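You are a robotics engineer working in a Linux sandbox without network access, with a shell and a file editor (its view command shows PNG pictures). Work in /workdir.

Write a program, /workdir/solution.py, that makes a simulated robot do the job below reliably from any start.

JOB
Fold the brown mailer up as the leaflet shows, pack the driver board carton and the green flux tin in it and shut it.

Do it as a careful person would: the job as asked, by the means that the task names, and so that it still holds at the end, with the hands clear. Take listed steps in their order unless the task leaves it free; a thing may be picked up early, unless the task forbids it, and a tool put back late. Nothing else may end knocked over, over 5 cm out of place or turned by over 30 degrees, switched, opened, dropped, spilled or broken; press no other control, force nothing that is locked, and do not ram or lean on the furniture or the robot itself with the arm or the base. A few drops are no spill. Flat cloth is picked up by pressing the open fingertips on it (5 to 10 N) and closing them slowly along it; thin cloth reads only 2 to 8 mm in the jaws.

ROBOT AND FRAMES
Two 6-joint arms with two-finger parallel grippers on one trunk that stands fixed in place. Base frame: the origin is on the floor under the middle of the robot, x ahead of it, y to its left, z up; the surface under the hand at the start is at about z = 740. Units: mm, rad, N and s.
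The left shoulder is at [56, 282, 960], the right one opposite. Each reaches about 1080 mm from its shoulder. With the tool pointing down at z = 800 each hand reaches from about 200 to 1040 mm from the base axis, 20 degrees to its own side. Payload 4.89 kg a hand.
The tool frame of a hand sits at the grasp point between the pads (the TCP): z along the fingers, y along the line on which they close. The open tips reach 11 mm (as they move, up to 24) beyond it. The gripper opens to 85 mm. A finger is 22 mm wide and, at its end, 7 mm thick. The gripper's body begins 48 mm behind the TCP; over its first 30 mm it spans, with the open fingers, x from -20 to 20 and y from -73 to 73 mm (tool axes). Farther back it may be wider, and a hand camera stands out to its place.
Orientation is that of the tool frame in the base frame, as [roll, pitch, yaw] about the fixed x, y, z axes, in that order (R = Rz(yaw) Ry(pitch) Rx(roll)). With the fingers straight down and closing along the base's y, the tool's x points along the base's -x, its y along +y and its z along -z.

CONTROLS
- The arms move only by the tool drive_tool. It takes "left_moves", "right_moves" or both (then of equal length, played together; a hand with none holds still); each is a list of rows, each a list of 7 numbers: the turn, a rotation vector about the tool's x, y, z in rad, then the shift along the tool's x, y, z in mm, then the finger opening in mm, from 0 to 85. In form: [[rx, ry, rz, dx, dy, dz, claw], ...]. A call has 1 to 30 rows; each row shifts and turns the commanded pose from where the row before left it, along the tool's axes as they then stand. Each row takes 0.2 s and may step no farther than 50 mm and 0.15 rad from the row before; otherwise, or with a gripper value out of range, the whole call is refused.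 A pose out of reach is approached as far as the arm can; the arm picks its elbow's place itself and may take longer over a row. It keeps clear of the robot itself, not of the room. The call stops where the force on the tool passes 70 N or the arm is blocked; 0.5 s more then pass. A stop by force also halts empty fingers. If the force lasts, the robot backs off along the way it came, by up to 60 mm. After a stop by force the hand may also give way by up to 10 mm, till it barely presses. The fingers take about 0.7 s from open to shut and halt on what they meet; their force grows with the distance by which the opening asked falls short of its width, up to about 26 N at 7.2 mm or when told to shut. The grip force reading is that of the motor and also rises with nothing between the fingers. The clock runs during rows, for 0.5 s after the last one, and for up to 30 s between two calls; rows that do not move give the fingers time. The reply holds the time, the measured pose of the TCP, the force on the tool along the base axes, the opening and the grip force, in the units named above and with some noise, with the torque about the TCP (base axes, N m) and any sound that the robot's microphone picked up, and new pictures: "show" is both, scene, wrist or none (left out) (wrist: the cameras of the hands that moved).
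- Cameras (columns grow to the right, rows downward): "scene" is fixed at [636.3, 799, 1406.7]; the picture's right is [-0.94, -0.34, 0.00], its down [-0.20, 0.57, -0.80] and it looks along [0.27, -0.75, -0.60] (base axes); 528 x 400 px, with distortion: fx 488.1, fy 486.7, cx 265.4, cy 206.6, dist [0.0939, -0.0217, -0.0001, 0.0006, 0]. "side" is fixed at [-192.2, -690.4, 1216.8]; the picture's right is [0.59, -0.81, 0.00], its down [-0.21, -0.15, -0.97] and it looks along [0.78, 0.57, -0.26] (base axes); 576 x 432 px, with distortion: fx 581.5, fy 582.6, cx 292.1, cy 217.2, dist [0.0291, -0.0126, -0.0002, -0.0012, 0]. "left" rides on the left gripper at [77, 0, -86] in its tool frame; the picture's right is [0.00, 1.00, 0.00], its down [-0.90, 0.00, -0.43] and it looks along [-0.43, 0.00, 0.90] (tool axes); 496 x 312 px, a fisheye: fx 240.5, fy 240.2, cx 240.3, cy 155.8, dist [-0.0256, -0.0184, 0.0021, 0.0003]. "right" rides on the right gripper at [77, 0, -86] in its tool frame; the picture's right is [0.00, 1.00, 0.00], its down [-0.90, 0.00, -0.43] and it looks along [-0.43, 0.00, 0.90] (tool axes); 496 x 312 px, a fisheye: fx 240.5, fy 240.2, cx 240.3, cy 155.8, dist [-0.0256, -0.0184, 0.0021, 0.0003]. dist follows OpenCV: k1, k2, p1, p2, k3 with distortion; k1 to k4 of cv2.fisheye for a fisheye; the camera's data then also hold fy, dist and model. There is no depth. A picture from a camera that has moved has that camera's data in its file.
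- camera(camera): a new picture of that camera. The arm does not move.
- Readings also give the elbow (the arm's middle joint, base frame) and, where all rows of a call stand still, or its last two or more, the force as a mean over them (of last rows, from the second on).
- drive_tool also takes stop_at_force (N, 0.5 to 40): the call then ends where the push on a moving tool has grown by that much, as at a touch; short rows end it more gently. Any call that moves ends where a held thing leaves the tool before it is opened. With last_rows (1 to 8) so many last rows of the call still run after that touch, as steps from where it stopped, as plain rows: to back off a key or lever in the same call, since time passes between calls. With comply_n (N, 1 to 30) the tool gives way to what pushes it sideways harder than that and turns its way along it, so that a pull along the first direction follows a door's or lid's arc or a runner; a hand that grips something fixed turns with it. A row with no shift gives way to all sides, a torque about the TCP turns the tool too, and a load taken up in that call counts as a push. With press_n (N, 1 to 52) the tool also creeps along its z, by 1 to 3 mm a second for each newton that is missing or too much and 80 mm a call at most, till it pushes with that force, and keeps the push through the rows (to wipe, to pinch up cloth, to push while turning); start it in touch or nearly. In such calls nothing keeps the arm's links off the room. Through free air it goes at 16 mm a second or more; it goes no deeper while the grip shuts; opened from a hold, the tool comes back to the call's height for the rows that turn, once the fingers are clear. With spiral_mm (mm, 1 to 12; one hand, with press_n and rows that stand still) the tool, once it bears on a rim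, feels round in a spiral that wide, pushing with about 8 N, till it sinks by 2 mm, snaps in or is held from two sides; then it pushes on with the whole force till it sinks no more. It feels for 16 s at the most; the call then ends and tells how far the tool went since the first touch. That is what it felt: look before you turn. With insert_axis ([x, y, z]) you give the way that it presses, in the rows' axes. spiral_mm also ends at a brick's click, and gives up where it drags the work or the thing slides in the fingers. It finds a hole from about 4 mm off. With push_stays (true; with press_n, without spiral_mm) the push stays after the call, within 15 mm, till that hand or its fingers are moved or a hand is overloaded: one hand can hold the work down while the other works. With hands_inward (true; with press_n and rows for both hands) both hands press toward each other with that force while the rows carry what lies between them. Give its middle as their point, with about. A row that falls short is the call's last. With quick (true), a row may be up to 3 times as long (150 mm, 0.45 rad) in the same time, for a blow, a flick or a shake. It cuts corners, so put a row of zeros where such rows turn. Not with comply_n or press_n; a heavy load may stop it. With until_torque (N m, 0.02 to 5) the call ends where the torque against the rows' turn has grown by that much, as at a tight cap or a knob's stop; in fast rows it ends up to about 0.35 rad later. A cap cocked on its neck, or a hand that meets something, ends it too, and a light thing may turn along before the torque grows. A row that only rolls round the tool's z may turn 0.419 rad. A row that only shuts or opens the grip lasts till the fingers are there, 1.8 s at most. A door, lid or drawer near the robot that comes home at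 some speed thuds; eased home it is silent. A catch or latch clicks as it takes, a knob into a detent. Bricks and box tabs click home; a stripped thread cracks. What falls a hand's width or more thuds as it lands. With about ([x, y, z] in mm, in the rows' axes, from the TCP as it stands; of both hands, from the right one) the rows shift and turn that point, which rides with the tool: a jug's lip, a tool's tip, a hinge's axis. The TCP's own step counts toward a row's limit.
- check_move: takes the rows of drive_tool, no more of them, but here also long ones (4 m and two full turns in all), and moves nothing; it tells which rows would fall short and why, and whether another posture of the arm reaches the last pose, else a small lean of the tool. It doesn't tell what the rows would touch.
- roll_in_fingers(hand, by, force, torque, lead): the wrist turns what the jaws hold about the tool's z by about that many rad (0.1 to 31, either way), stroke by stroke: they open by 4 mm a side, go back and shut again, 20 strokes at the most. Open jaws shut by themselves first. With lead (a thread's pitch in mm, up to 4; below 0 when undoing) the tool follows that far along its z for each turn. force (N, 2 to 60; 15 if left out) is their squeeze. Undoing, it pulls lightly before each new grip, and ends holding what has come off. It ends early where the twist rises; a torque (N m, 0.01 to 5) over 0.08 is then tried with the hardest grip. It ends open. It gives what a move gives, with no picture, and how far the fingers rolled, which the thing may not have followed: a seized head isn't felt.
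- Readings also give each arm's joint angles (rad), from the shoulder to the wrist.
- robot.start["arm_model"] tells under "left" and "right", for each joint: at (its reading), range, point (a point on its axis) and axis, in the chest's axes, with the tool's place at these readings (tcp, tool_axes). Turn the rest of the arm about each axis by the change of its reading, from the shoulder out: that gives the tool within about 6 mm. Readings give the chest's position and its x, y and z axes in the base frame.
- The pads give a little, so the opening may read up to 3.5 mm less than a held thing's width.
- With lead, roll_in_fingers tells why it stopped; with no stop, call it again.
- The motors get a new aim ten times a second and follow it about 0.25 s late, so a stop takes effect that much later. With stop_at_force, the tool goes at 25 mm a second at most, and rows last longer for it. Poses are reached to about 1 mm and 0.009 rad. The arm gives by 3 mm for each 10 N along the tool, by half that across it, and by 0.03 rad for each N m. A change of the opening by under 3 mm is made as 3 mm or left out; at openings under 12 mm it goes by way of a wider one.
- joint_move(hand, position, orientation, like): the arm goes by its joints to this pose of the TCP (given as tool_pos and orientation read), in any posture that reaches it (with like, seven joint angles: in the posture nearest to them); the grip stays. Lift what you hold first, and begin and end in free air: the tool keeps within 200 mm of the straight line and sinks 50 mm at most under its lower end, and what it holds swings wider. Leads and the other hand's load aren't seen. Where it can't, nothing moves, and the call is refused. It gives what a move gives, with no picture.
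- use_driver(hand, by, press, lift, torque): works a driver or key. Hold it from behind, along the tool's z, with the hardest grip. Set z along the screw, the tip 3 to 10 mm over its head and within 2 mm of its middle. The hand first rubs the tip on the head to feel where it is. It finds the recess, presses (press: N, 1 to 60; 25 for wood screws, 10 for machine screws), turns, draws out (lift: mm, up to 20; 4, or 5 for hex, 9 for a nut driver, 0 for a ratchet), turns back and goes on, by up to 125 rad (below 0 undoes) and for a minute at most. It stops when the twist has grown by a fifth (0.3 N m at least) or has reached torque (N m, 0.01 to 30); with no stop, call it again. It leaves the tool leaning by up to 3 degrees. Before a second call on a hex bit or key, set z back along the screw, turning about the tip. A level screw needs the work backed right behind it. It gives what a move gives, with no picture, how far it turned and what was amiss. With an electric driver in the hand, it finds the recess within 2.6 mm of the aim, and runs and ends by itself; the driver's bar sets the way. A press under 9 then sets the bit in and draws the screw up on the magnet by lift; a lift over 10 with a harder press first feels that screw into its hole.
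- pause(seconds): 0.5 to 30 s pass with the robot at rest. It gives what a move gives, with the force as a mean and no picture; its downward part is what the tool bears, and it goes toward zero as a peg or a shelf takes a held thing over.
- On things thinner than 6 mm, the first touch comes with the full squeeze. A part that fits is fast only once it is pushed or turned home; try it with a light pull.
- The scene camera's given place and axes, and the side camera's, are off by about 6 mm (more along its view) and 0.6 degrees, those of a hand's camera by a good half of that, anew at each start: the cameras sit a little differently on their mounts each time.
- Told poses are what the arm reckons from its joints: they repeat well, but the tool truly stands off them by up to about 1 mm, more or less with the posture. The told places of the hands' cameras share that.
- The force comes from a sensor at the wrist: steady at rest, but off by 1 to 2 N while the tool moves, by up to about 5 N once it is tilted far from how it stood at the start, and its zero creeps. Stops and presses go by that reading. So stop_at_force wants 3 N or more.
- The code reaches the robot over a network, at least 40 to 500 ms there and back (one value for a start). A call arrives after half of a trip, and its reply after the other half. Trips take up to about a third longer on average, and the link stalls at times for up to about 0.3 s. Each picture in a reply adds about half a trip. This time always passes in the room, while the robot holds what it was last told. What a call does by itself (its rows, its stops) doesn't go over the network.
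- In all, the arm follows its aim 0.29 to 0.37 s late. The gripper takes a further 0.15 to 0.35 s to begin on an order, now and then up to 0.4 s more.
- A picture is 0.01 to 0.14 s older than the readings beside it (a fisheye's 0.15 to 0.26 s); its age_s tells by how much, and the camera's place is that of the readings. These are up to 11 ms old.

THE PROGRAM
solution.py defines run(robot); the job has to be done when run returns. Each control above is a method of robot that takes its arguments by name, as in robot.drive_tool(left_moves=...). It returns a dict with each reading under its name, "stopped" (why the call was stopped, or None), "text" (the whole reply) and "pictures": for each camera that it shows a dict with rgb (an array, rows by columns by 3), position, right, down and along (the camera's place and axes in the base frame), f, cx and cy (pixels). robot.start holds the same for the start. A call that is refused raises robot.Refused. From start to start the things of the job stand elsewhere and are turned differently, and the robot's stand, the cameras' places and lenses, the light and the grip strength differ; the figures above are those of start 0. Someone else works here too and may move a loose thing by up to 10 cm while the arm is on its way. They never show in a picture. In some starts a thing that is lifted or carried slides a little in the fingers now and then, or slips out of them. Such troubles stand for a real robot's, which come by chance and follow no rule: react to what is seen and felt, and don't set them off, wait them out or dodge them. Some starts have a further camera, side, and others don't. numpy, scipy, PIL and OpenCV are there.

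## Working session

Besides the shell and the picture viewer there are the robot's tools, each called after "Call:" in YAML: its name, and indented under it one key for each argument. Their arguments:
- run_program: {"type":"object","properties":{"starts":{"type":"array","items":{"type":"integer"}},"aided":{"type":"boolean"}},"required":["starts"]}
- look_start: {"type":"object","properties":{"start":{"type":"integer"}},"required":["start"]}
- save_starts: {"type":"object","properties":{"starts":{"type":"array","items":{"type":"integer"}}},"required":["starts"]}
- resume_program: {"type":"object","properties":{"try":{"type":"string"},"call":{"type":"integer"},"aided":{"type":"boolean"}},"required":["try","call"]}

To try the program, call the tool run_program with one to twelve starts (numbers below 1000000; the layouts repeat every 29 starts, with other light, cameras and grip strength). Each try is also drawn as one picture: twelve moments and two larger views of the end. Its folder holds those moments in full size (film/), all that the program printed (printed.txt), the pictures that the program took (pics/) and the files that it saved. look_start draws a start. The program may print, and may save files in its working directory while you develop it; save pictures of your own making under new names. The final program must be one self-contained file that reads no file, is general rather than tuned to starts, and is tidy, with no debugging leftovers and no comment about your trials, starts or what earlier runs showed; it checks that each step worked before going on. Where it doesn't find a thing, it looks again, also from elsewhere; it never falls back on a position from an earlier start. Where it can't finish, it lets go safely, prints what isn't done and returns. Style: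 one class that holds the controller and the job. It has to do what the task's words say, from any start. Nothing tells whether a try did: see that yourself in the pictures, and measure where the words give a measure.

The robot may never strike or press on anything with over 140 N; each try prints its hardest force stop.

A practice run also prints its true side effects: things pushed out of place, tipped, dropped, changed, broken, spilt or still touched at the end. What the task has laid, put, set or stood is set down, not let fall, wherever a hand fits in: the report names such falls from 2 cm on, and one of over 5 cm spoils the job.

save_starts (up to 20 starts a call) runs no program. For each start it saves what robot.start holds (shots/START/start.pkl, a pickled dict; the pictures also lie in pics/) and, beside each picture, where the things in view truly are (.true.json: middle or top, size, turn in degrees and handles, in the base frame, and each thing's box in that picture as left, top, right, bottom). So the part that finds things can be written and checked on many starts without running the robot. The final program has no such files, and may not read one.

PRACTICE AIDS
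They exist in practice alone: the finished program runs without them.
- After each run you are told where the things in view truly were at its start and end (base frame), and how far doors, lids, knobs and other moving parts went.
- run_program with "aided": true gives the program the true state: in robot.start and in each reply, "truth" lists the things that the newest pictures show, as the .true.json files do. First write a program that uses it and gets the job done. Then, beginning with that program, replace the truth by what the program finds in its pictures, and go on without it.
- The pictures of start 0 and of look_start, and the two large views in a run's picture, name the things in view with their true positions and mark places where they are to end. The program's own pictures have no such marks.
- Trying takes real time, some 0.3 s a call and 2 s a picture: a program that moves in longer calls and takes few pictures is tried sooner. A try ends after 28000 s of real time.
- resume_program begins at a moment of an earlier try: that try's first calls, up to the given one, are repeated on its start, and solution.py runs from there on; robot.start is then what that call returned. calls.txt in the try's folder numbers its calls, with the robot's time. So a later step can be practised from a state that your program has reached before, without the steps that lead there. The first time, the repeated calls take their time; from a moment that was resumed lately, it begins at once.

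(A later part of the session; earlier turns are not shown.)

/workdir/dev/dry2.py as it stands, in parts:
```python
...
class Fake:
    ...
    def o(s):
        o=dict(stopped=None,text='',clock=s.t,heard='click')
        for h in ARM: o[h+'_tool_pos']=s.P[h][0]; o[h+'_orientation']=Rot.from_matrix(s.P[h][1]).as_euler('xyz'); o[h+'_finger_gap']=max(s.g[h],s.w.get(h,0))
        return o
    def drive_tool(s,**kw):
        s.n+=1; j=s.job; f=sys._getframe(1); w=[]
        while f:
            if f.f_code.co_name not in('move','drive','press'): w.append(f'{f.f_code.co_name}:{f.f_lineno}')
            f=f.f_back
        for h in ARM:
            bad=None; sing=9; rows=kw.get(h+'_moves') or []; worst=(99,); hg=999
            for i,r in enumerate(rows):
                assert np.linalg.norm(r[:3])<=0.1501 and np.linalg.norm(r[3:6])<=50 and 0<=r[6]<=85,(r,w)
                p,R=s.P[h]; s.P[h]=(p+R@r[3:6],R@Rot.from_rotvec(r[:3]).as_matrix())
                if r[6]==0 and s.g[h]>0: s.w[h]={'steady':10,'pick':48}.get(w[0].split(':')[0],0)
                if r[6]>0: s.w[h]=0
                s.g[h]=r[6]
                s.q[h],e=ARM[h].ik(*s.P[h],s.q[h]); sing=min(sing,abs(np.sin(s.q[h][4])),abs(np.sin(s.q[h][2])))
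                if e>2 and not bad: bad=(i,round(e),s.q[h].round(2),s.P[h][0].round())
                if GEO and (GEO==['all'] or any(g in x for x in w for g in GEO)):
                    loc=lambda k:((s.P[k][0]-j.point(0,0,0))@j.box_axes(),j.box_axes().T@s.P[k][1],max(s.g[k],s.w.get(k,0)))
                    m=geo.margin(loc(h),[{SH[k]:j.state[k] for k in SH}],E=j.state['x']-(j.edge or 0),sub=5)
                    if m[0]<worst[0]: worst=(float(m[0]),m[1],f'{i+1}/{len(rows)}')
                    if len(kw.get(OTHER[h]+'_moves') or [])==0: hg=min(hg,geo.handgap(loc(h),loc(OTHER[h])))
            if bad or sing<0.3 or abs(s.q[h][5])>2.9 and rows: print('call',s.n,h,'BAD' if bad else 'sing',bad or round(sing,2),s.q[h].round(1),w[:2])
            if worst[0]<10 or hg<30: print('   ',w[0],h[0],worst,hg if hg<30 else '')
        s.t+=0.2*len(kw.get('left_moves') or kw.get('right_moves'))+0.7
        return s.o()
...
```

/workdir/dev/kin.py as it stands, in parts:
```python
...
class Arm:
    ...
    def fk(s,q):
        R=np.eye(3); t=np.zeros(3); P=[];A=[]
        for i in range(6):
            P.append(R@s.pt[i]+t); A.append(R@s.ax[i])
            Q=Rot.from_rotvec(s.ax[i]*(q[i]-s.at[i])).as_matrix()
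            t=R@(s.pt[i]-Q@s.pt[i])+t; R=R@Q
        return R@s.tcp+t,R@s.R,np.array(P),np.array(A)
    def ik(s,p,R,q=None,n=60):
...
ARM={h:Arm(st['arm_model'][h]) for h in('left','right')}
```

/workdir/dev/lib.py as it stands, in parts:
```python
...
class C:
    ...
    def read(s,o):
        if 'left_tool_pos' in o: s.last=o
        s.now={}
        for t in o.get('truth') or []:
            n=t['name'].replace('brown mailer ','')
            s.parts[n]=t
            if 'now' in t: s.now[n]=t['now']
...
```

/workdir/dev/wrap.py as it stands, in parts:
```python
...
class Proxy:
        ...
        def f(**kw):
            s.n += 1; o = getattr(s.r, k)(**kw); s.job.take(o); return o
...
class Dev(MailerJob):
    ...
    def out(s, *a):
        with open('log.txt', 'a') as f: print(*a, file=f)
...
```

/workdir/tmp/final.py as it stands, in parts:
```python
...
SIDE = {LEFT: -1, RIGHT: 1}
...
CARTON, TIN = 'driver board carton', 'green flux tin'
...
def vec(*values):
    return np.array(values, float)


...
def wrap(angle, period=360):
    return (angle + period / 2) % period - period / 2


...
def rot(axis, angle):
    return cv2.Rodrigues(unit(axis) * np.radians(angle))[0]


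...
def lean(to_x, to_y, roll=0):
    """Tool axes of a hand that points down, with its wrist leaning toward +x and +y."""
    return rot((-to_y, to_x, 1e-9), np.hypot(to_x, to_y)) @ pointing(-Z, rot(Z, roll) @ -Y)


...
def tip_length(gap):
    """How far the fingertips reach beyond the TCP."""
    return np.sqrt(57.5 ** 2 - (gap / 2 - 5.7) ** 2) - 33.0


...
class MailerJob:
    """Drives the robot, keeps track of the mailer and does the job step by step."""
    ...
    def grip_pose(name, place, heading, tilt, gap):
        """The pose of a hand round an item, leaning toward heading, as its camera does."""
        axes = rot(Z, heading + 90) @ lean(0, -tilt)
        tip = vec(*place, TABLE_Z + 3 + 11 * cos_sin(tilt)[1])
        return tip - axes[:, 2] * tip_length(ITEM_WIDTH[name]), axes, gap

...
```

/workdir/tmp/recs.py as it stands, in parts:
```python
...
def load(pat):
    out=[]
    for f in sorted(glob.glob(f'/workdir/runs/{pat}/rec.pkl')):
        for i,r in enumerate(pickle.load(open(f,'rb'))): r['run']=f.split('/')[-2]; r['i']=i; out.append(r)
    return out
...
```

```bash
cd /workdir && (time python3 dev/dry2.py 3 all > tmp/geo3.txt) 2>&1 | grep real & cd /workdir; for n in $(seq 0 28); do python3 dev/dry2.py $n | grep -v 'is folded' | cut -c1-200 | sed "s/[', ]\{2,\}/ /g"; done; wait; cat tmp/geo3.txt
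```

```text
call 120 left BAD (14 27 array([-0.3 1.07 2.01 4.76 0.58 1.66]) array([643. 249. 901.])) [-0.3 1.1 2. 4.8 0.6 1.7] ['fold_flap:965 attempt:1044']
0 dry 188 calls 510 s [('ton r 22.0) ('ton r 22.0) ('ton r 22.0) ('tin r 22.0) ('tin r 22.0)]
call 96 left BAD (14 27 array([-0.3 1.07 2.01 4.76 0.58 1.66]) array([643. 249. 901.])) [-0.3 1.1 2. 4.8 0.6 1.7] ['fold_flap:965 attempt:1044']
1 dry 164 calls 454 s [('ton r 22.0) ('ton r 22.0) ('tin r 22.0) ('tin r 22.0)]
call 3 left BAD (6 56 array([0.26 1.19 0.03 1.04 1.55 0.26]) array([ 829. 72. 1048.])) [0.3 1.2 0. 1. 1.5 0.3] ['find_blank:568 place_blank:805']
2 dry 168 calls 467 s [('ton r 22.0) ('ton r 22.0) ('tin r 22.0) ('tin r 22.0)]
3 dry 160 calls 444 s [('ton r 22.0) ('ton r 22.0) ('tin r 22.0) ('tin r 22.0)]
call 15 left sing 0.26 [0.1 1. 0.3 1.2 1.6 0.1] ['find_blank:568 place_blank:805']
call 112 left BAD (14 27 array([-0.3 1.07 2.01 4.76 0.58 1.66]) array([643. 249. 901.])) [-0.3 1.1 2. 4.8 0.6 1.7] ['fold_flap:965 attempt:1044']
4 dry 180 calls 491 s [('ton r 22.0) ('ton r 22.0) ('ton r 22.0) ('tin r 22.0) ('tin r 22.0)]
call 96 left BAD (14 27 array([-0.3 1.07 2.01 4.76 0.58 1.66]) array([643. 249. 901.])) [-0.3 1.1 2. 4.8 0.6 1.7] ['fold_flap:965 attempt:1044']
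5 dry 174 calls 472 s [('ton r 22.0) ('ton r 22.0) ('tin r 29) ('tin r 29) ('tin r 22.0)]
call 96 left BAD (14 27 array([-0.3 1.07 2.01 4.76 0.58 1.66]) array([643. 249. 901.])) [-0.3 1.1 2. 4.8 0.6 1.7] ['fold_flap:965 attempt:1044']
6 dry 164 calls 451 s [('ton r 22.0) ('ton r 22.0) ('tin r 22.0) ('tin r 22.0)]
real	1m27.309s
call 15 left sing 0.2 [0.1 1. 0.2 1.2 1.6 0.1] ['find_blank:568 place_blank:805']
call 112 left BAD (14 27 array([-0.3 1.07 2.01 4.76 0.58 1.66]) array([643. 249. 901.])) [-0.3 1.1 2. 4.8 0.6 1.7] ['fold_flap:965 attempt:1044']
7 dry 180 calls 487 s [('ton r 22.0) ('ton r 22.0) ('ton r 22.0) ('tin r 22.0) ('tin r 22.0)]
call 112 left BAD (14 27 array([-0.3 1.07 2.01 4.76 0.58 1.66]) array([643. 249. 901.])) [-0.3 1.1 2. 4.8 0.6 1.7] ['fold_flap:965 attempt:1044']
8 dry 180 calls 486 s [('tin r 22.0) ('ton r 22.0) ('ton r 22.0) ('tin r 22.0) ('tin r 22.0)]
FAILED the green flux tin is out of reach
call 15 left BAD (6 112 array([0.14 1.24 0.03 0.98 1.56 0.14]) array([ 872. 163. 1048.])) [0.1 1.2 0. 1. 1.6 0.1] ['find_blank:568 place_blank:805']
call 120 left BAD (14 27 array([-0.3 1.07 2.01 4.76 0.58 1.66]) array([643. 249. 901.])) [-0.3 1.1 2. 4.8 0.6 1.7] ['fold_flap:965 attempt:1044']
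10 dry 188 calls 517 s [('ton r 22.0) ('ton r 22.0) ('ton r 22.0) ('tin r 22.0) ('tin r 22.0)]
11 dry 164 calls 452 s [('ton r 22.0) ('ton r 22.0) ('tin r 22.0) ('tin r 22.0)]
call 27 left sing 0.3 [0.2 1. 0.3 1.2 1.6 0.2] ['find_blank:568 place_blank:805']
12 dry 188 calls 496 s [('ton r 22.0) ('tin r 22.0) ('ton r 22.0) ('ton r 22.0) ('tin r 22.0) ('tin r 22.0)]
call 3 left sing 0.09 [0.3 1.1 0.1 1.1 1.5 0.3] ['find_blank:568 place_blank:805']
13 dry 164 calls 454 s [('ton r 22.0) ('ton r 22.0) ('tin r 22.0) ('tin r 22.0)]
call 108 left BAD (14 27 array([-0.3 1.07 2.01 4.76 0.58 1.66]) array([643. 249. 901.])) [-0.3 1.1 2. 4.8 0.6 1.7] ['fold_flap:965 attempt:1044']
14 dry 186 calls 494 s [('ton r 22.0) ('ton r 22.0) ('ton r 22.0) ('tin r 36) ('tin r 36) ('tin r 22.0)]
call 124 left BAD (14 27 array([-0.3 1.07 2.01 4.76 0.58 1.66]) array([643. 249. 901.])) [-0.3 1.1 2. 4.8 0.6 1.7] ['fold_flap:965 attempt:1044']
15 dry 192 calls 506 s [('ton r 22.0) ('tin r 22.0) ('ton r 22.0) ('ton r 22.0) ('tin r 22.0) ('tin r 22.0)]
call 120 left BAD (14 27 array([-0.3 1.07 2.01 4.76 0.58 1.66]) array([643. 249. 901.])) [-0.3 1.1 2. 4.8 0.6 1.7] ['fold_flap:965 attempt:1044']
16 dry 188 calls 499 s [('ton r 22.0) ('tin r 22.0) ('ton r 22.0) ('ton r 22.0) ('tin r 22.0) ('tin r 22.0)]
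call 15 left sing 0.23 [-0. 1. 0.2 1.2 1.6 -0. ] ['find_blank:568 place_blank:805']
17 dry 180 calls 488 s [('ton r 22.0) ('ton r 22.0) ('ton r 22.0) ('tin r 22.0) ('tin r 22.0)]
call 104 left BAD (14 27 array([-0.3 1.07 2.01 4.76 0.58 1.66]) array([643. 249. 901.])) [-0.3 1.1 2. 4.8 0.6 1.7] ['fold_flap:965 attempt:1044']
18 dry 172 calls 477 s [('ton r 22.0) ('ton r 22.0) ('tin r 22.0) ('tin r 22.0)]
19 dry 180 calls 489 s [('tin r 22.0) ('ton r 22.0) ('ton r 22.0) ('tin r 22.0) ('tin r 22.0)]
call 15 left sing 0.29 [0.1 1. 0.3 1.2 1.6 0.1] ['find_blank:568 place_blank:805']
20 dry 184 calls 497 s [('ton r 22.0) ('ton r 22.0) ('ton r 22.0) ('tin r 22.0) ('tin r 22.0)]
call 96 left BAD (14 27 array([-0.3 1.07 2.01 4.76 0.58 1.66]) array([643. 249. 901.])) [-0.3 1.1 2. 4.8 0.6 1.7] ['fold_flap:965 attempt:1044']
21 dry 164 calls 450 s [('ton r 22.0) ('ton r 22.0) ('tin r 22.0) ('tin r 22.0)]
call 3 left BAD (5 181 array([0.21 1.29 0.03 0.95 1.56 0.21]) array([ 877. 107. 1059.])) [ 0.5 0.2 2.5 -1.2 2.1 -0.2] ['find_blank:568 place_blank:805']
call 4 left BAD (0 769 array([ 0.15 0.22 2.6 -1.15 1.59 0.58]) array([ 904. 87. 1012.])) [ 0.2 0.8 2.2 -1.2 1.4 0.2] ['stroke:799 stroke:49']
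call 5 left BAD (0 577 array([ 0.19 0.86 2.19 -1.15 1.37 0.22]) array([886. 73. 773.])) [ 0. 0.7 2.6 -1.2 1.3 0.1] ['stroke:800 stroke:49']
call 6 left BAD (0 534 array([ 0.02 0.59 2.62 -1.15 1.32 0.06]) array([740. 209. 794.])) [ 0. 0.5 2.7 -1.2 1.3 0.1] ['stroke:802 stroke:49']
call 7 left BAD (0 585 array([ 0.04 0.4 2.7 -1.15 1.36 0.07]) array([751. 205. 853.])) [ 0.4 0.1 2.8 -1.2 1.5 -0.8] ['find_blank:568 slide_blank:789']
call 8 left BAD (0 744 array([ 0.01 -0.03 2.84 -1.15 1.16 0.03]) array([ 806. 179. 1012.])) [ 0.1 0.7 2.5 -1.2 1.3 0.1] ['stroke:799 stroke:49']
call 9 left BAD (0 537 array([ 0.07 0.69 2.49 -1.15 1.33 0.11]) array([776. 176. 773.])) [-0. 0.6 2.6 -1.2 1.3 0. ] ['stroke:800 stroke:49']
call 10 left BAD (0 527 array([-0.01 0.56 2.68 -1.15 1.31 0.02]) array([718. 231. 794.])) [-0. 0.5 2.7 -1.2 1.3 0. ] ['stroke:802 stroke:49']
call 11 left BAD (0 587 array([ 0.01 0.33 2.78 -1.15 1.35 0.03]) array([727. 228. 858.])) [-2.6 -0.8 0. -1.2 1.4 3.1] ['find_blank:568 slide_blank:789']
call 12 left BAD (0 274 array([-2.67 -0.88 0.03 -1.15 1.5 3.05]) array([ 778. 224. 1024.])) [-2.9 -1.7 0.6 -1.2 1.8 3.1] ['stroke:799 stroke:49']
call 13 left BAD (0 155 array([-2.86 -1.66 0.66 -1.15 1.78 3.05]) array([812. 292. 773.])) [-2.7 -1.7 1.8 -0.8 1.5 3.1] ['stroke:800 stroke:49']
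call 14 left BAD (0 338 array([-2.68 -1.66 1.76 -0.79 1.53 3.05]) array([644. 292. 794.])) [-2.7 -1.7 1.7 -0.8 1.6 3.1] ['stroke:802 stroke:49']
call 15 left BAD (0 261 array([-2.7 -1.66 1.51 -0.83 1.58 3.05]) array([655. 285. 841.])) [-2.6 -0.8 0. -1.2 1.4 3.1] ['find_blank:568 slide_blank:789']
call 16 left BAD (0 274 array([-2.67 -0.88 0.03 -1.15 1.5 3.05]) array([ 778. 224. 1024.])) [-2.9 -1.7 0.6 -1.2 1.8 3.1] ['stroke:799 stroke:49']
call 17 left BAD (0 155 array([-2.86 -1.66 0.66 -1.15 1.78 3.05]) array([812. 292. 773.])) [-2.7 -1.7 1.8 -0.8 1.5 3.1] ['stroke:800 stroke:49']
call 18 left BAD (0 338 array([-2.68 -1.66 1.76 -0.79 1.53 3.05]) array([644. 292. 794.])) [-2.7 -1.7 1.7 -0.8 1.6 3.1] ['stroke:802 stroke:49']
call 19 left BAD (0 261 array([-2.7 -1.66 1.51 -0.83 1.58 3.05]) array([655. 285. 841.])) [-2.6 -0.8 0. -1.2 1.4 3.1] ['find_blank:568 slide_blank:789']
call 20 left BAD (0 270 array([-2.67 -0.89 0.03 -1.15 1.5 3.05]) array([ 776. 225. 1024.])) [-2.9 -1.7 0.9 -1.2 1.7 3.1] ['stroke:799 stroke:49']
call 21 left BAD (0 202 array([-2.86 -1.66 0.91 -1.15 1.73 3.05]) array([794. 309. 773.])) [-2.7 -1.7 1.8 -0.8 1.5 3.1] ['stroke:800 stroke:49']
call 22 left BAD (0 332 array([-2.74 -1.66 1.69 -0.83 1.57 3.05]) array([662. 309. 794.])) [-2.7 -1.7 1.6 -0.8 1.6 3.1] ['stroke:802 stroke:49']
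call 23 left BAD (0 251 array([-2.75 -1.66 1.44 -0.88 1.61 3.05]) array([672. 301. 841.])) [-2.6 -0.8 0. -1.2 1.4 3.1] ['find_blank:568 slide_blank:789']
call 24 left BAD (0 246 array([-2.66 -0.94 0.03 -1.15 1.53 3.05]) array([ 770. 217. 1012.])) [-2.7 -1.7 1.2 -1.2 1.6 3.1] ['stroke:799 stroke:49']
call 25 left BAD (0 284 array([-2.69 -1.66 1.18 -1.15 1.59 3.05]) array([750. 227. 773.])) [-2.5 -1.7 1.8 -0.8 1.4 3.1] ['stroke:800 stroke:49']
call 26 left BAD (0 349 array([-2.47 -1.66 1.74 -0.8 1.41 3.05]) array([625. 196. 794.])) [-2.5 -1.7 1.7 -0.8 1.4 3.1] ['stroke:802 stroke:49']
call 27 left BAD (0 246 array([-2.53 -1.66 1.41 -0.84 1.52 3.05]) array([636. 196. 858.])) [-2.6 -1. 0. -1.2 1.5 3.1] ['find_blank:568 slide_blank:789']
call 28 left BAD (0 192 array([-2.58 -1.01 0.03 -1.15 1.51 3.05]) array([ 692. 195. 1047.])) [-2.6 -1.4 0.4 -1. 1.6 3.1] ['look:538 look_from:543']
call 29 left BAD (0 414 array([-2.61 -1.36 0.39 -0.99 1.62 3.05]) array([ 676. 198. 1026.])) [-2.6 -1.1 0. -1.2 1.6 3.1] ['look:538 look_from:543']
call 30 left BAD (0 173 array([-2.61 -1.08 0.03 -1.15 1.57 3.05]) array([711. 195. 977.])) [-2.6 -1.3 0.3 -1. 1.5 2.1] ['look:538 look_from:543']
call 31 left BAD (5 13 array([-2.78 -1.66 1.05 -0.7 1.82 2.65]) array([620. 287. 989.])) [-3. -1.7 1.7 -0.6 2.1 3.1] ['calibrate:579 place_blank:807']
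call 35 left BAD (0 194 array([-2.97 -1.66 1.59 -0.63 2.03 3.05]) array([577. 394. 935.])) [-3. -1.5 0. -1.2 3. 3.1] ['fold_back_wall:826 attempt:1044']
call 37 left BAD (0 687 array([-2.97 -1.47 0.03 -1.15 2.97 3.05]) array([876. 301. 771.])) [-3. -1.4 0. -1.2 3. 3.1] ['fold_back_wall:831 attempt:1044']
call 41 left BAD (0 685 array([-2.97 -1.42 0.03 -1.15 2.97 3.05]) array([878. 273. 775.])) [-3. -1.7 0.9 -1.1 2.5 3.1] ['fold_back_wall:834 attempt:1044']
call 42 left BAD (0 418 array([-2.97 -1.66 0.99 -0.99 2.46 3.05]) array([682. 273. 946.])) [-2.7 -1.7 0.5 -1.1 1.9 3.1] ['fold_back_wall:835 attempt:1044']
call 43 left BAD (0 438 array([-2.65 -1.66 0.6 -1.07 1.86 3.05]) array([672. 167. 803.])) [-2.6 -1.7 0.9 -0.9 1.7 3.1] ['fold_back_wall:837 attempt:1044']
call 46 left BAD (0 489 array([-2.56 -1.66 0.96 -0.93 1.66 3.05]) array([654. 167. 791.])) [-2.6 -1.7 1. -0.9 1.6 3.1] ['fold_back_wall:840 attempt:1044']
call 47 left BAD (0 477 array([-2.59 -1.66 0.9 -0.96 1.71 3.05]) array([658. 167. 796.])) [-2.9 -1.3 0.4 -1. 1.9 3.1] ['fold_back_wall:841 attempt:1044']
call 48 left BAD (0 194 array([-2.87 -1.38 0.52 -0.94 1.85 3.05]) array([ 689. 314. 1057.])) [-2.5 -1.5 0.9 -0.7 1.5 3.1] ['look:538 look_from:543']
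call 49 left BAD (0 144 array([-2.5 -1.57 1.1 -0.67 1.48 3.05]) array([ 595. 214. 1052.])) [-2.5 -1.7 1.7 -0.6 1.4 3.1] ['fold_front_wall:856 attempt:1044']
call 50 left BAD (0 203 array([-2.53 -1.66 1.66 -0.69 1.39 3.05]) array([594. 260. 925.])) [-2.5 -1.7 1.9 -0.8 1.2 3.1] ['pin_floor:336 fold_front_wall:858']
call 51 left BAD (0 383 array([-2.49 -1.66 1.86 -0.83 1.24 3.05]) array([655. 234. 773.])) [-2.5 -1.7 1.9 -0.8 1.2 3.1] ['pin_floor:337 fold_front_wall:858']
call 53 left BAD (0 341 array([-2.5 -1.66 1.8 -0.81 1.28 3.05]) array([643. 238. 805.])) [-2.9 -1.7 1.5 -0.8 2.1 3.1] ['fold_front_wall:860 attempt:1044']
call 56 left BAD (0 169 array([-2.85 -1.66 1.42 -0.78 1.96 3.05]) array([616. 298. 939.])) [-2.5 -1.5 0.9 -0.7 1.5 3.1] ['look:538 look_from:543']
call 57 left BAD (0 127 array([-2.52 -1.54 1.01 -0.7 1.54 3.05]) array([ 603. 206. 1053.])) [-2.6 -1.7 1.7 -0.7 1.8 2.2] ['pull_to_edge:882 attempt:1044']
call 58 left BAD (0 303 array([-2.65 -1.66 1.64 -0.71 1.79 2.18]) array([597. 225. 793.])) [-2.6 -1.7 1.6 -0.7 1.8 2.2] ['pull_to_edge:883 attempt:1044']
call 59 left BAD (0 305 array([-2.64 -1.66 1.68 -0.69 1.79 2.17]) array([586. 224. 793.])) [-2.6 -1.7 1.8 -0.6 1.8 2.1] ['carry:873 pull_to_edge:884']
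call 60 left BAD (0 309 array([-2.61 -1.66 1.78 -0.61 1.8 2.12]) array([553. 221. 793.])) [-2.6 -1.7 1.8 -0.6 1.8 2.1] ['pull_to_edge:885 attempt:1044']
call 61 left BAD (0 270 array([-2.61 -1.66 1.7 -0.61 1.8 2.12]) array([553. 221. 823.])) [-2.7 -1.7 1.6 -0.7 1.9 3.1] ['pull_to_edge:886 attempt:1044']
call 62 left BAD (0 153 array([-2.68 -1.66 1.52 -0.67 1.83 3.05]) array([570. 243. 924.])) [-2.4 -1.5 1. -0.6 1.5 3.1] ['look:538 look_from:543']
call 63 left BAD (0 146 array([-2.5 -1.57 1.07 -0.67 1.58 3.05]) array([ 583. 192. 1051.])) [-2.8 -1.7 2. -0.8 2.1 3.1] ['pin_floor:336 steady:326']
call 64 left BAD (0 441 array([-2.78 -1.66 1.97 -0.85 2.06 3.05]) array([608. 232. 769.])) [-2.8 -1.7 2. -0.8 2.1 3.1] ['pin_floor:337 steady:326']
call 77 left BAD (0 441 array([-2.78 -1.66 1.97 -0.85 2.06 3.05]) array([608. 232. 769.])) [-2.8 -1.7 2. -0.8 2.1 3.1] ['fold_side_wall:936 attempt:1044']
call 85 left BAD (0 408 array([-2.84 -1.66 1.9 -0.82 2.13 3.05]) array([606. 254. 791.])) [-2.9 -1.7 1.8 -0.8 2.2 3.1] ['withdraw:315 fold_side_wall:949']
call 86 left BAD (0 311 array([-2.95 -1.66 1.69 -0.76 2.24 3.05]) array([603. 299. 860.])) [-3. -1.7 1.7 -0.5 2. 3.1] ['withdraw:316 fold_side_wall:949']
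call 87 left BAD (0 151 array([-2.9 -1.66 1.66 -0.55 1.91 3.05]) array([541. 358. 961.])) [-2.4 -1.5 1. -0.6 1.5 3.1] ['look:538 look_from:543']
call 90 left BAD (0 148 array([-2.49 -1.58 1.15 -0.61 1.55 3.05]) array([ 568. 204. 1057.])) [-2.9 -1.7 2.4 -0.7 2.1 3.1] ['fold_ears:901 attempt:1044']
call 91 left BAD (0 429 array([-2.91 -1.66 2.41 -0.72 2.11 3.05]) array([519. 324. 771.])) [-2.9 -1.7 2. -0.8 2.2 3.1] ['fold_ears:902 attempt:1044']
call 92 left BAD (0 445 array([-2.91 -1.66 2.01 -0.77 2.27 3.05]) array([587. 275. 772.])) [-3. -1.7 2.1 -0.5 2.6 2.9] ['fold_ears:903 attempt:1044']
call 93 left BAD (0 433 array([-2.97 -1.66 1.94 -0.5 2.58 2.94]) array([585. 371. 825.])) [-3. -1.7 0.9 -0.9 2.5 3.1] ['fold_ears:901 attempt:1044']
call 94 left BAD (0 350 array([-2.97 -1.66 1.09 -0.81 2.48 3.04]) array([701. 324. 771.])) [-2.9 -1.7 1.8 -0.9 2.3 3.1] ['fold_ears:902 attempt:1044']
call 95 left BAD (0 442 array([-2.94 -1.66 1.83 -0.85 2.3 3.05]) array([633. 275. 772.])) [-3. -1.7 1.4 -0.7 2.5 3. ] ['fold_ears:903 attempt:1044']
call 96 left BAD (0 337 array([-2.97 -1.66 1.48 -0.67 2.43 3.05]) array([645. 376. 848.])) [-3. -1.7 1.7 -0.5 2. 3.1] ['fold_ears:905 attempt:1044']
call 97 left BAD (0 162 array([-2.97 -1.66 1.68 -0.54 2.04 3.05]) array([540. 380. 945.])) [-2.7 -1.7 1.1 -0.6 1.8 2. ] ['look:538 look_from:543']
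call 98 left BAD (0 27 array([-2.77 -1.66 1.18 -0.63 1.78 2.07]) array([597. 299. 997.])) [-3. -1.7 1.7 -0.5 2. 3.1] ['fold_ears:907 attempt:1044']
call 99 left BAD (0 255 array([-2.97 -1.66 1.8 -0.54 2.24 3.05]) array([542. 401. 909.])) [-3. -1.7 2.7 0. 3. -3.1] ['fold_side_wall:930 attempt:1044']
call 100 left BAD (0 594 array([-2.97 -1.66 2.65 0.09 2.97 -3.05]) array([567. 424. 724.])) [-3. -1.7 1.7 -0.6 2.4 -3.1] ['fold_side_wall:931 attempt:1044']
call 101 left BAD (0 352 array([-2.96 -1.66 1.63 -0.58 2.32 -3.05]) array([572. 297. 869.])) [-2.6 -1.7 1.4 -0.6 1.6 -3.1] ['fold_side_wall:932 attempt:1044']
call 102 left BAD (0 363 array([-2.59 -1.66 1.38 -0.61 1.59 -3.05]) array([601. 238. 774.])) [-2.6 -1.7 1.4 -0.6 1.6 -3.1] ['fold_side_wall:937 attempt:1044']
call 103 left BAD (0 366 array([-2.62 -1.66 1.4 -0.59 1.6 -3.05]) array([601. 255. 777.])) [-2.6 -1.7 1.4 -0.6 1.6 -3.1] ['fold_side_wall:938 attempt:1044']
call 104 left BAD (0 340 array([-2.55 -1.66 1.32 -0.63 1.56 -3.05]) array([601. 219. 788.])) [-2.5 -1.7 1.3 -0.6 1.6 -3.1] ['fold_side_wall:939 attempt:1044']
call 105 left BAD (0 329 array([-2.6 -1.66 1.32 -0.66 1.64 -3.05]) array([603. 227. 805.])) [-2.8 -1.7 1.3 -0.7 1.8 -3.1] ['fold_side_wall:940 attempt:1044']
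call 106 left BAD (0 333 array([-2.75 -1.66 1.34 -0.69 1.85 -3.05]) array([614. 267. 828.])) [-2.8 -1.7 1.3 -0.7 1.8 -3.1] ['fold_side_wall:942 attempt:1044']
call 107 left BAD (0 312 array([-2.74 -1.66 1.3 -0.69 1.81 -3.05]) array([614. 267. 851.])) [-2.7 -1.7 1.3 -0.7 1.8 -3.1] ['fold_side_wall:943 attempt:1044']
call 108 left BAD (0 278 array([-2.75 -1.66 1.3 -0.68 1.82 -3.05]) array([609. 275. 877.])) [-3. -1.7 1.7 -0.5 2.1 -3. ] ['fold_side_wall:944 attempt:1044']
call 109 left BAD (0 124 array([-2.93 -1.66 1.65 -0.55 1.96 -2.87]) array([541. 358. 961.])) [-2.4 -1.5 1. -0.6 1.5 -2.4] ['look:538 look_from:543']
call 110 left BAD (2 5 array([-2.78 -1.66 1.21 -0.64 1.89 -2.75]) array([ 585. 283. 1028.])) [-2.9 -1.7 1. -1. 2.2 -1.3] ['fold_flap:963 attempt:1044']
call 111 left BAD (0 78 array([-2.89 -1.66 1.02 -0.96 2.24 -1.25]) array([667. 249. 952.])) [-2.9 -1.7 1. -1. 2.2 -1.3] ['fold_flap:964 attempt:1044']
call 112 left BAD (0 104 array([-2.88 -1.66 1.16 -0.98 2.21 -1.25]) array([662. 249. 951.])) [-2.7 -1.7 2.8 -1.2 1.9 -1.6] ['fold_flap:965 attempt:1044']
call 113 left BAD (0 398 array([-2.75 -1.66 2.69 -1.15 1.87 -1.59]) array([641. 249. 906.])) [-2.8 -1.7 2.1 -1.2 2. -1.4] ['fold_flap:966 attempt:1044']
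call 114 left BAD (0 267 array([-2.81 -1.66 2.13 -1.1 1.98 -1.38]) array([612. 271. 947.])) [-2.9 -1.7 1.5 -0.6 2. -2.4] ['fold_flap:967 attempt:1044']
call 115 left BAD (0 27 array([-2.85 -1.66 1.4 -0.59 1.94 -2.37]) array([ 560. 320. 1032.])) [-2.4 -1.5 1. -0.6 1.5 -2.4] ['look:538 look_from:543']
call 116 left BAD (2 18 array([-2.65 -1.66 1.37 -0.58 1.69 -2.63]) array([ 560. 272. 1024.])) [-3. -1.7 1. -0.7 2.6 -3.1] ['fold_wing:982 attempt:1044']
call 117 left BAD (0 307 array([-2.97 -1.66 1.11 -0.68 2.58 -3.05]) array([686. 319. 840.])) [-2.7 -1.7 2.2 -1.1 1.8 -2.6] ['fold_wing:983 attempt:1044']
call 118 left BAD (0 393 array([-2.73 -1.66 2.24 -1.07 1.81 -2.61]) array([645. 249. 841.])) [-2.7 -1.7 2.2 -1.1 1.8 -2.6] ['fold_wing:983 attempt:1044']
call 119 left BAD (0 381 array([-2.77 -1.66 2.21 -1.05 1.91 -2.61]) array([633. 255. 842.])) [-3. -1.7 1.7 -0.5 2.1 -3. ] ['fold_wing:984 attempt:1044']
call 120 left BAD (0 155 array([-2.97 -1.66 1.68 -0.54 2.07 -3.05]) array([540. 380. 945.])) [-2.8 -1.7 1.1 -0.6 1.8 -3.1] ['look:538 look_from:543']
call 121 left BAD (0 234 array([-2.78 -1.66 1.17 -0.63 1.81 -3.05]) array([597. 299. 997.])) [-3. -1.7 1.7 -0.5 2.1 -3. ] ['fold_wing:987 attempt:1044']
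call 125 left BAD (0 165 array([-2.92 -1.66 1.79 -0.56 1.91 -2.85]) array([539. 365. 926.])) [-2.5 -1.7 2.1 -0.7 1.3 -2.6] ['steady:329 fold_wing:974']
call 126 left BAD (0 340 array([-2.51 -1.66 2.06 -0.67 1.31 -2.56]) array([590. 274. 786.])) [-2.5 -1.7 2.1 -0.7 1.3 -2.6] ['steady:330 fold_wing:974']
call 133 left BAD (0 343 array([-2.52 -1.66 2.03 -0.69 1.31 -2.57]) array([601. 274. 786.])) [-2.6 -1.7 1.8 -0.8 1.3 -2.6] ['carry:873 push_onto_table:992']
call 134 left BAD (0 350 array([-2.6 -1.66 1.83 -0.85 1.34 -2.64]) array([664. 274. 786.])) [-2.6 -1.7 1.8 -0.8 1.3 -2.6] ['withdraw:311 push_onto_table:993']
call 135 left BAD (0 308 array([-2.58 -1.66 1.79 -0.81 1.34 -2.63]) array([651. 274. 814.])) [-2.5 -1.7 1.7 -0.7 1.3 -2.6] ['withdraw:315 push_onto_table:993']
call 136 left BAD (0 230 array([-2.55 -1.66 1.72 -0.74 1.32 -2.6 ]) array([623. 274. 871.])) [-3. -1.7 1.5 -0.7 2.1 -3. ] ['withdraw:316 push_onto_table:993']
call 137 left BAD (0 103 array([-2.96 -1.66 1.39 -0.74 1.97 -2.9 ]) array([615. 358. 961.])) [-2.5 -1.3 0.6 -0.9 1.5 -2.5] ['look:538 look_from:543']
call 138 left BAD (3 17 array([-2.79 -1.66 1.2 -0.76 1.79 -2.76]) array([ 628. 300. 1003.])) [-3. -1.7 1.5 -0.7 2.1 -3. ] ['pack:736 attempt:1044']
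call 151 left BAD (0 103 array([-2.96 -1.66 1.39 -0.74 1.97 -2.9 ]) array([615. 358. 961.])) [-2.5 -1.3 0.6 -0.9 1.5 -2.5] ['look:538 look_from:543']
call 153 left BAD (3 17 array([-2.79 -1.66 1.2 -0.76 1.79 -2.76]) array([ 628. 300. 1003.])) [-3. -1.7 1.5 -0.7 2.1 -3. ] ['pack:736 attempt:1044']
call 166 left BAD (0 103 array([-2.96 -1.66 1.39 -0.74 1.97 -2.9 ]) array([615. 358. 961.])) [-2.5 -1.3 0.6 -0.9 1.5 -2.5] ['look:538 look_from:543']
call 169 left BAD (3 3 array([-2.61 -1.44 0.76 -0.85 1.63 -3.05]) array([ 649. 214. 1062.])) [-2.6 -1.1 0. -1.2 1.6 -3.1] ['shut_lid:1015 attempt:1044']
call 170 left BAD (0 257 array([-2.62 -1.15 0.03 -1.15 1.58 -3.05]) array([738. 185. 955.])) [-2.6 -1.4 0.2 -1.2 1.5 -3.1] ['shut_lid:1016 attempt:1044']
call 171 left BAD (0 223 array([-2.6 -1.44 0.26 -1.15 1.54 -3.05]) array([722. 185. 919.])) [-2.5 -1.7 1.3 -0.9 1.5 -3.1] ['shut_lid:1017 attempt:1044']
call 172 left BAD (0 289 array([-2.53 -1.66 1.3 -0.9 1.51 -3.05]) array([653. 185. 854.])) [-2.5 -1.7 1.5 -0.9 1.5 -3.1] ['shut_lid:1017 attempt:1044']
call 173 left BAD (0 319 array([-2.53 -1.66 1.4 -0.88 1.53 -3.05]) array([647. 185. 834.])) [-2.6 -1.7 1.3 -0.8 1.7 -3.1] ['shut_lid:1018 attempt:1044']
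call 174 left BAD (0 306 array([-2.57 -1.66 1.25 -0.83 1.65 -3.05]) array([631. 185. 818.])) [-2.5 -1.7 1.2 -0.8 1.6 -3.1] ['shut_lid:1020 attempt:1044']
call 177 left BAD (0 226 array([-2.52 -1.66 1.19 -0.78 1.57 -3.05]) array([618. 185. 889.])) [-2.5 -1.3 0.6 -0.9 1.5 -2.5] ['look:538 look_from:543']
call 178 left BAD (3 17 array([-2.79 -1.66 1.2 -0.76 1.79 -2.76]) array([ 628. 300. 1003.])) [-3. -1.7 1.5 -0.7 2.1 -3. ] ['shut_lid:1024 attempt:1044']
call 179 left BAD (0 172 array([-2.97 -1.66 1.44 -0.71 2.14 -2.93]) array([613. 388. 933.])) [-3. -1.7 2.6 0. 3. -3.1] ['look:538 look_from:543']
call 180 left BAD (0 749 array([-2.97 -1.66 2.63 0.2 2.97 -3.05]) array([665. 407. 843.])) [-3. -1.7 1.5 -0.7 2.1 -3. ] ['shut_lid:1026 attempt:1044']
22 dry 180 calls 504 s [('ton r 22.0) ('ton r 22.0) ('tin r 22.0) ('tin r 22.0)]
23 dry 164 calls 455 s [('ton r 22.0) ('ton r 22.0) ('tin r 22.0) ('tin r 22.0)]
call 128 left BAD (14 27 array([-0.3 1.07 2.01 4.76 0.58 1.66]) array([643. 249. 901.])) [-0.3 1.1 2. 4.8 0.6 1.7] ['fold_flap:965 attempt:1044']
24 dry 196 calls 522 s [('ton r 22.0) ('tin r 22.0) ('ton r 22.0) ('ton r 22.0) ('tin r 22.0) ('tin r 22.0)]
25 dry 188 calls 497 s [('ton r 22.0) ('tin r 22.0) ('ton r 22.0) ('ton r 22.0) ('tin r 22.0) ('tin r 22.0)]
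call 3 left sing 0.05 [0.2 1.1 0.1 1.1 1.6 0.2] ['find_blank:568 place_blank:805']
26 dry 168 calls 462 s [('ton r 22.0) ('ton r 22.0) ('tin r 22.0) ('tin r 22.0)]
call 108 left BAD (14 27 array([-0.3 1.07 2.01 4.76 0.58 1.66]) array([643. 249. 901.])) [-0.3 1.1 2. 4.8 0.6 1.7] ['fold_flap:965 attempt:1044']
27 dry 176 calls 473 s [('ton r 22.0) ('ton r 22.0) ('ton r 22.0) ('tin r 22.0) ('tin r 22.0)]
call 120 left BAD (14 27 array([-0.3 1.07 2.01 4.76 0.58 1.66]) array([643. 249. 901.])) [-0.3 1.1 2. 4.8 0.6 1.7] ['fold_flap:965 attempt:1044']
FAILED the driver board carton is out of reach
    stroke:799 l (8.7, 'pad/base', '8/8') 
    stroke:800 l (-1.1, 'pad/base', '2/24') 
    fold_back_wall:826 r (3.0, 'pad/fw', '28/28') 
    fold_back_wall:830 r (-1.4, 'pad/fw', '2/4') 
    fold_back_wall:831 l (6.8, 'pad/tf', '3/3') 
    fold_back_wall:832 r (-1.5, 'pad/fw', '1/3') 
    pin_floor:336 r (3.0, 'pad/base', '9/9') 
    pin_floor:337 r (3.0, 'pad/base', '1/3') 
    fold_back_wall:834 l (9.8, 'pad/tf', '1/20') 
    fold_front_wall:856 r (4.5, 'pad/fw', '9/9') 
    pin_floor:336 l (4.1, 'pad/base', '7/7') 
    pin_floor:337 l (4.1, 'pad/base', '1/3') 
    fold_front_wall:859 r (-1.4, 'pad/fw', '2/17') 14
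    fold_front_wall:860 l (24.2, 'rest/l', '1/6') 6
    pull_to_edge:883 l (-1.0, 'pad/fw', '1/4') 
    carry:873 l (-1.5, 'pad/fw', '3/4') 
    pin_floor:336 l (3.2, 'pad/base', '10/10') 
    pin_floor:337 l (3.2, 'pad/base', '1/3') 
    fold_ears:902 r (-1.5, 'pad/rfe', '4/25') 
    fold_ears:903 r (0.1, 'pad/rfe', '6/8') 
    fold_ears:902 r (-1.4, 'pad/rbe', '4/25') 
    fold_ears:903 r (0.3, 'pad/rbe', '6/8') 
    fold_side_wall:930 r (2.4, 'table', '7/7') 
    fold_side_wall:931 r (-4.6, 'table', '2/21') 
    fold_side_wall:932 r (4.3, 'pad/base', '17/17') 16
    fold_side_wall:936 l (3.2, 'pad/base', '1/3') 22
    fold_side_wall:937 r (1.8, 'pad/rfe', '6/6') 25
    fold_side_wall:938 r (1.8, 'pad/rfe', '1/11') 
    fold_side_wall:939 r (6.3, 'rest/l', '1/1') 11
    fold_side_wall:940 r (-1.4, 'rest/l', '3/6') 
    fold_side_wall:942 r (-1.2, 'rest/l', '1/9') 
    fold_side_wall:943 r (-1.2, 'rest/tf', '1/2') 
    fold_side_wall:944 r (7.1, 'rest/tf', '1/14') 
    withdraw:315 l (9.2, 'rest/llW', '1/3') 
    steady:329 r (9.0, 'rest/fw', '8/8') 
    steady:330 r (-0.0, 'pad/row', '1/4') 
    fold_ears:902 l (-1.5, 'pad/lfe', '4/25') 
    fold_ears:903 l (0.3, 'pad/lfe', '6/8') 
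    fold_ears:902 l (-1.4, 'pad/lbe', '4/25') 
    fold_ears:903 l (0.5, 'pad/lbe', '6/8') 
    fold_side_wall:930 l (2.2, 'table', '7/7') 
    fold_side_wall:931 l (-4.8, 'table', '2/21') 
    fold_side_wall:932 l (4.2, 'pad/base', '17/17') 1
    fold_side_wall:937 l (1.8, 'pad/lfe', '6/6') 4
    fold_side_wall:938 l (1.8, 'pad/lfe', '1/11') 22
    fold_side_wall:939 l (6.3, 'rest/l', '1/1') 2
    fold_side_wall:940 l (-1.4, 'rest/l', '3/6') 19
    fold_side_wall:942 l (-1.2, 'rest/l', '1/9') 
    fold_side_wall:943 l (-1.2, 'rest/tf', '1/2') 
    fold_side_wall:944 l (7.0, 'rest/tf', '1/14') 
    fold_flap:964 l (-0.5, 'pad/tf', '1/4') 
    fold_flap:965 l (-1.5, 'pad/tf', '2/25') 
    fold_flap:966 l (-1.5, 'pad/l', '1/11') 
    fold_wing:983 l (-1.5, 'pad/llW', '5/30') 
    fold_wing:983 l (-1.3, 'pad/l', '1/3') 
    fold_wing:984 l (9.2, 'pad/l', '1/13') 
    withdraw:311 r (7.0, 'rest/fw', '1/4') 
    steady:329 l (9.0, 'rest/fw', '8/8') 
    steady:330 l (-0.0, 'pad/low', '1/4') 
    fold_wing:983 r (-1.4, 'pad/rlW', '2/30') 
    fold_wing:983 r (-1.3, 'pad/l', '1/3') 
    fold_wing:984 r (8.7, 'pad/l', '1/13') 
    carry:873 l (-1.5, 'pad/fw', '2/7') 
    withdraw:311 l (7.0, 'rest/fw', '1/4') 
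    pack:749 r (8.1, 'rest/tf', '24/24') 
    pack:751 r (9.2, 'rest/tf', '1/10') 
    set_down:687 r (-0.1, 'pad/base', '7/7') 
    set_down:689 r (0.7, 'pad/base', '1/4') 
    pack:749 r (7.8, 'rest/tf', '18/18') 
    pack:751 r (9.4, 'rest/tf', '1/10') 
    set_down:687 r (-1.0, 'pad/base', '7/7') 
    set_down:689 r (-0.2, 'pad/base', '1/4') 
    pack:755 r (9.5, 'pad/riw', '1/12') 
    shut_lid:1011 r (3.3, 'pad/rwt', '15/15') 
    shut_lid:1013 r (3.3, 'pad/rwt', '1/3') 
    shut_lid:1015 l (6.3, 'pad/tf', '15/15') 
    shut_lid:1016 l (-1.4, 'pad/tf', '3/9') 
    shut_lid:1017 l (-1.5, 'pad/tf', '4/30') 
    shut_lid:1017 l (1.7, 'pad/fw', '8/10') 
    shut_lid:1018 l (3.1, 'pad/fw', '1/21') 
The mailer is folded, packed and shut.
3 dry 160 calls 444 s [('ton', 'r', 22.0), ('ton', 'r', 22.0), ('tin', 'r', 22.0), ('tin', 'r', 22.0)]final:785: RuntimeWarning: divide by zero encountered in scalar divide
final:785: RuntimeWarning: divide by zero encountered in scalar divide
final:785: RuntimeWarning: divide by zero encountered in scalar divide
final:785: RuntimeWarning: divide by zero encountered in scalar divide
final:785: RuntimeWarning: divide by zero encountered in scalar divide
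final:785: RuntimeWarning: divide by zero encountered in scalar divide
final:785: RuntimeWarning: divide by zero encountered in scalar divide
final:785: RuntimeWarning: divide by zero encountered in scalar divide
final:785: RuntimeWarning: divide by zero encountered in scalar divide
final:785: RuntimeWarning: divide by zero encountered in scalar divide
final:785: RuntimeWarning: divide by zero encountered in scalar divide
final:785: RuntimeWarning: divide by zero encountered in scalar divide
final:785: RuntimeWarning: divide by zero encountered in scalar divide
final:785: RuntimeWarning: divide by zero encountered in scalar divide
final:785: RuntimeWarning: divide by zero encountered in scalar divide
final:785: RuntimeWarning: divide by zero encountered in scalar divide
final:785: RuntimeWarning: divide by zero encountered in scalar divide
final:785: RuntimeWarning: divide by zero encountered in scalar divide
final:785: RuntimeWarning: divide by zero encountered in scalar divide
final:785: RuntimeWarning: divide by zero encountered in scalar divide
final:785: RuntimeWarning: divide by zero encountered in scalar divide
final:785: RuntimeWarning: divide by zero encountered in scalar divide
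final:785: RuntimeWarning: divide by zero encountered in scalar divide
final:785: RuntimeWarning: divide by zero encountered in scalar divide
```

```bash
cd /workdir && python3 - <<'E'
s=open('dev/dry2.py').read()
s=s.replace("""and rows: print('call'""","""and rows:
                s.bad=getattr(s,'bad',0)+1
                if s.bad<3: print('call'""").replace("bad or round(sing,2),s.q[h].round(1),w[:2])","bad and bad[:2] or round(sing,2),s.q[h].round(1),w[0])")
open('dev/dry2.py','w').write(s)
E
cat > tmp/g2.py <<'E'
import sys,json; sys.path.insert(0,'/workdir/dev')
from kin import ARM
exec(open('/workdir/tmp/final.py').read())
Q=rot(Z,-90)
for edge in (584,634):
  for ln in (40,50,58):
    up=lean(-ln,0,90); q=None; out=[]
    for a in range(0,121,6):
        lid=rot(X,-np.interp(a,[50,105],[0,9])); f=lid@rot(X,a); tip=vec(0,57.5,59.5)+109.5*lid[:,2]+f@vec(-48,0,24)
        A=Q@f@up; p=vec(edge+26,185,740)+Q@tip-A[:,2]*tip_length(0); q,e=ARM['left'].ik(p,A,q,200)
        if a in(0,54,96,108,120): out.append(f'{a}:{e:.0f} q4={q[3]:.2f} q5={q[4]:.2f} z={ARM["left"].fk(q)[2][2:,2].min():.0f}')
    print(edge,ln,' | '.join(out))
T=json.load(open('/workdir/tmp/truth.json'))
for n,name in (('9',TIN),('9',CARTON),('28',CARTON),('14',TIN)):
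    t=T[n][name]; place=vec(*t['centre'][:2]); print(n,name,place,t['yaw'])
    for h in SIDE:
        sh=vec(60,-420*SIDE[h],960); home=np.degrees(np.arctan2(*(sh[:2]-place)[::-1]))
        hd=home if name==TIN else home+wrap(t['yaw']-home,180); o=[]
        for tilt in (22,29,36,43):
            p,A,_=MailerJob.grip_pose(name,place,hd,tilt,85); q,e=ARM[h].ik(p,A,None,300)
            o.append(f'{tilt}: d={np.linalg.norm(p-242*A[:,2]-sh):.0f} e={e:.0f} q3={q[2]:.2f}')
        print('  ',h,round(wrap(hd-home)),' | '.join(o))
E
python3 tmp/g2.py
```

```text
584 40 0:0 q4=1.95 q5=0.89 z=1060 | 54:0 q4=3.50 q5=0.66 z=978 | 96:0 q4=4.62 q5=0.57 z=814 | 108:27 q4=4.76 q5=0.58 z=774 | 120:93 q4=4.76 q5=0.61 z=730
584 50 0:0 q4=1.87 q5=0.73 z=1040 | 54:0 q4=3.30 q5=0.47 z=974 | 96:0 q4=4.53 q5=0.34 z=813 | 108:16 q4=4.76 q5=0.35 z=781 | 120:87 q4=4.76 q5=0.39 z=750
584 58 0:0 q4=1.77 q5=0.62 z=1021 | 54:0 q4=3.00 q5=0.34 z=976 | 96:0 q4=4.43 q5=0.18 z=813 | 108:21 q4=4.76 q5=0.19 z=791 | 120:103 q4=4.76 q5=0.25 z=773
634 40 0:0 q4=1.91 q5=0.89 z=1060 | 54:0 q4=3.45 q5=0.68 z=976 | 96:0 q4=4.50 q5=0.60 z=814 | 108:0 q4=4.73 q5=0.61 z=774 | 120:51 q4=4.76 q5=0.64 z=735
634 50 0:0 q4=1.84 q5=0.73 z=1040 | 54:0 q4=3.28 q5=0.48 z=969 | 96:0 q4=4.41 q5=0.38 z=813 | 108:0 q4=4.69 q5=0.39 z=781 | 120:46 q4=4.76 q5=0.42 z=753
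634 58 0:0 q4=1.74 q5=0.61 z=1021 | 54:0 q4=3.03 q5=0.35 z=970 | 96:0 q4=4.33 q5=0.22 z=813 | 108:0 q4=4.69 q5=0.23 z=789 | 120:57 q4=4.76 q5=0.27 z=774
9 green flux tin [1008.  -11.] 32.0
   left 0 22: d=943 e=94 q3=0.03 | 29: d=914 e=0 q3=0.04 | 36: d=887 e=0 q3=0.44 | 43: d=862 e=0 q3=0.58
   right 0 22: d=934 e=34 q3=0.03 | 29: d=905 e=0 q3=0.30 | 36: d=878 e=0 q3=0.53 | 43: d=853 e=0 q3=0.66
9 driver board carton [935.  95.] 23.0
   left 43 22: d=865 e=0 q3=0.76 | 29: d=845 e=0 q3=0.86 | 36: d=828 e=0 q3=0.93 | 43: d=812 e=0 q3=0.97
   right -7 22: d=918 e=0 q3=0.14 | 29: d=889 e=0 q3=0.50 | 36: d=862 e=0 q3=0.66 | 43: d=838 e=0 q3=0.76
28 driver board carton [952. -17.] -98.0
   left -72 22: d=968 e=243 q3=0.03 | 29: d=961 e=215 q3=0.03 | 36: d=957 e=193 q3=0.03 | 43: d=953 e=190 q3=0.03
   right 58 22: d=930 e=47 q3=0.03 | 29: d=917 e=0 q3=0.29 | 36: d=906 e=0 q3=0.44 | 43: d=896 e=0 q3=0.53
14 green flux tin [998. -37.] 173.0
   left 0 22: d=945 e=105 q3=0.03 | 29: d=916 e=33 q3=0.03 | 36: d=889 e=0 q3=0.42 | 43: d=864 e=0 q3=0.57
   right 0 22: d=915 e=0 q3=0.22 | 29: d=886 e=0 q3=0.53 | 36: d=859 e=0 q3=0.69 | 43: d=834 e=0 q3=0.79
```

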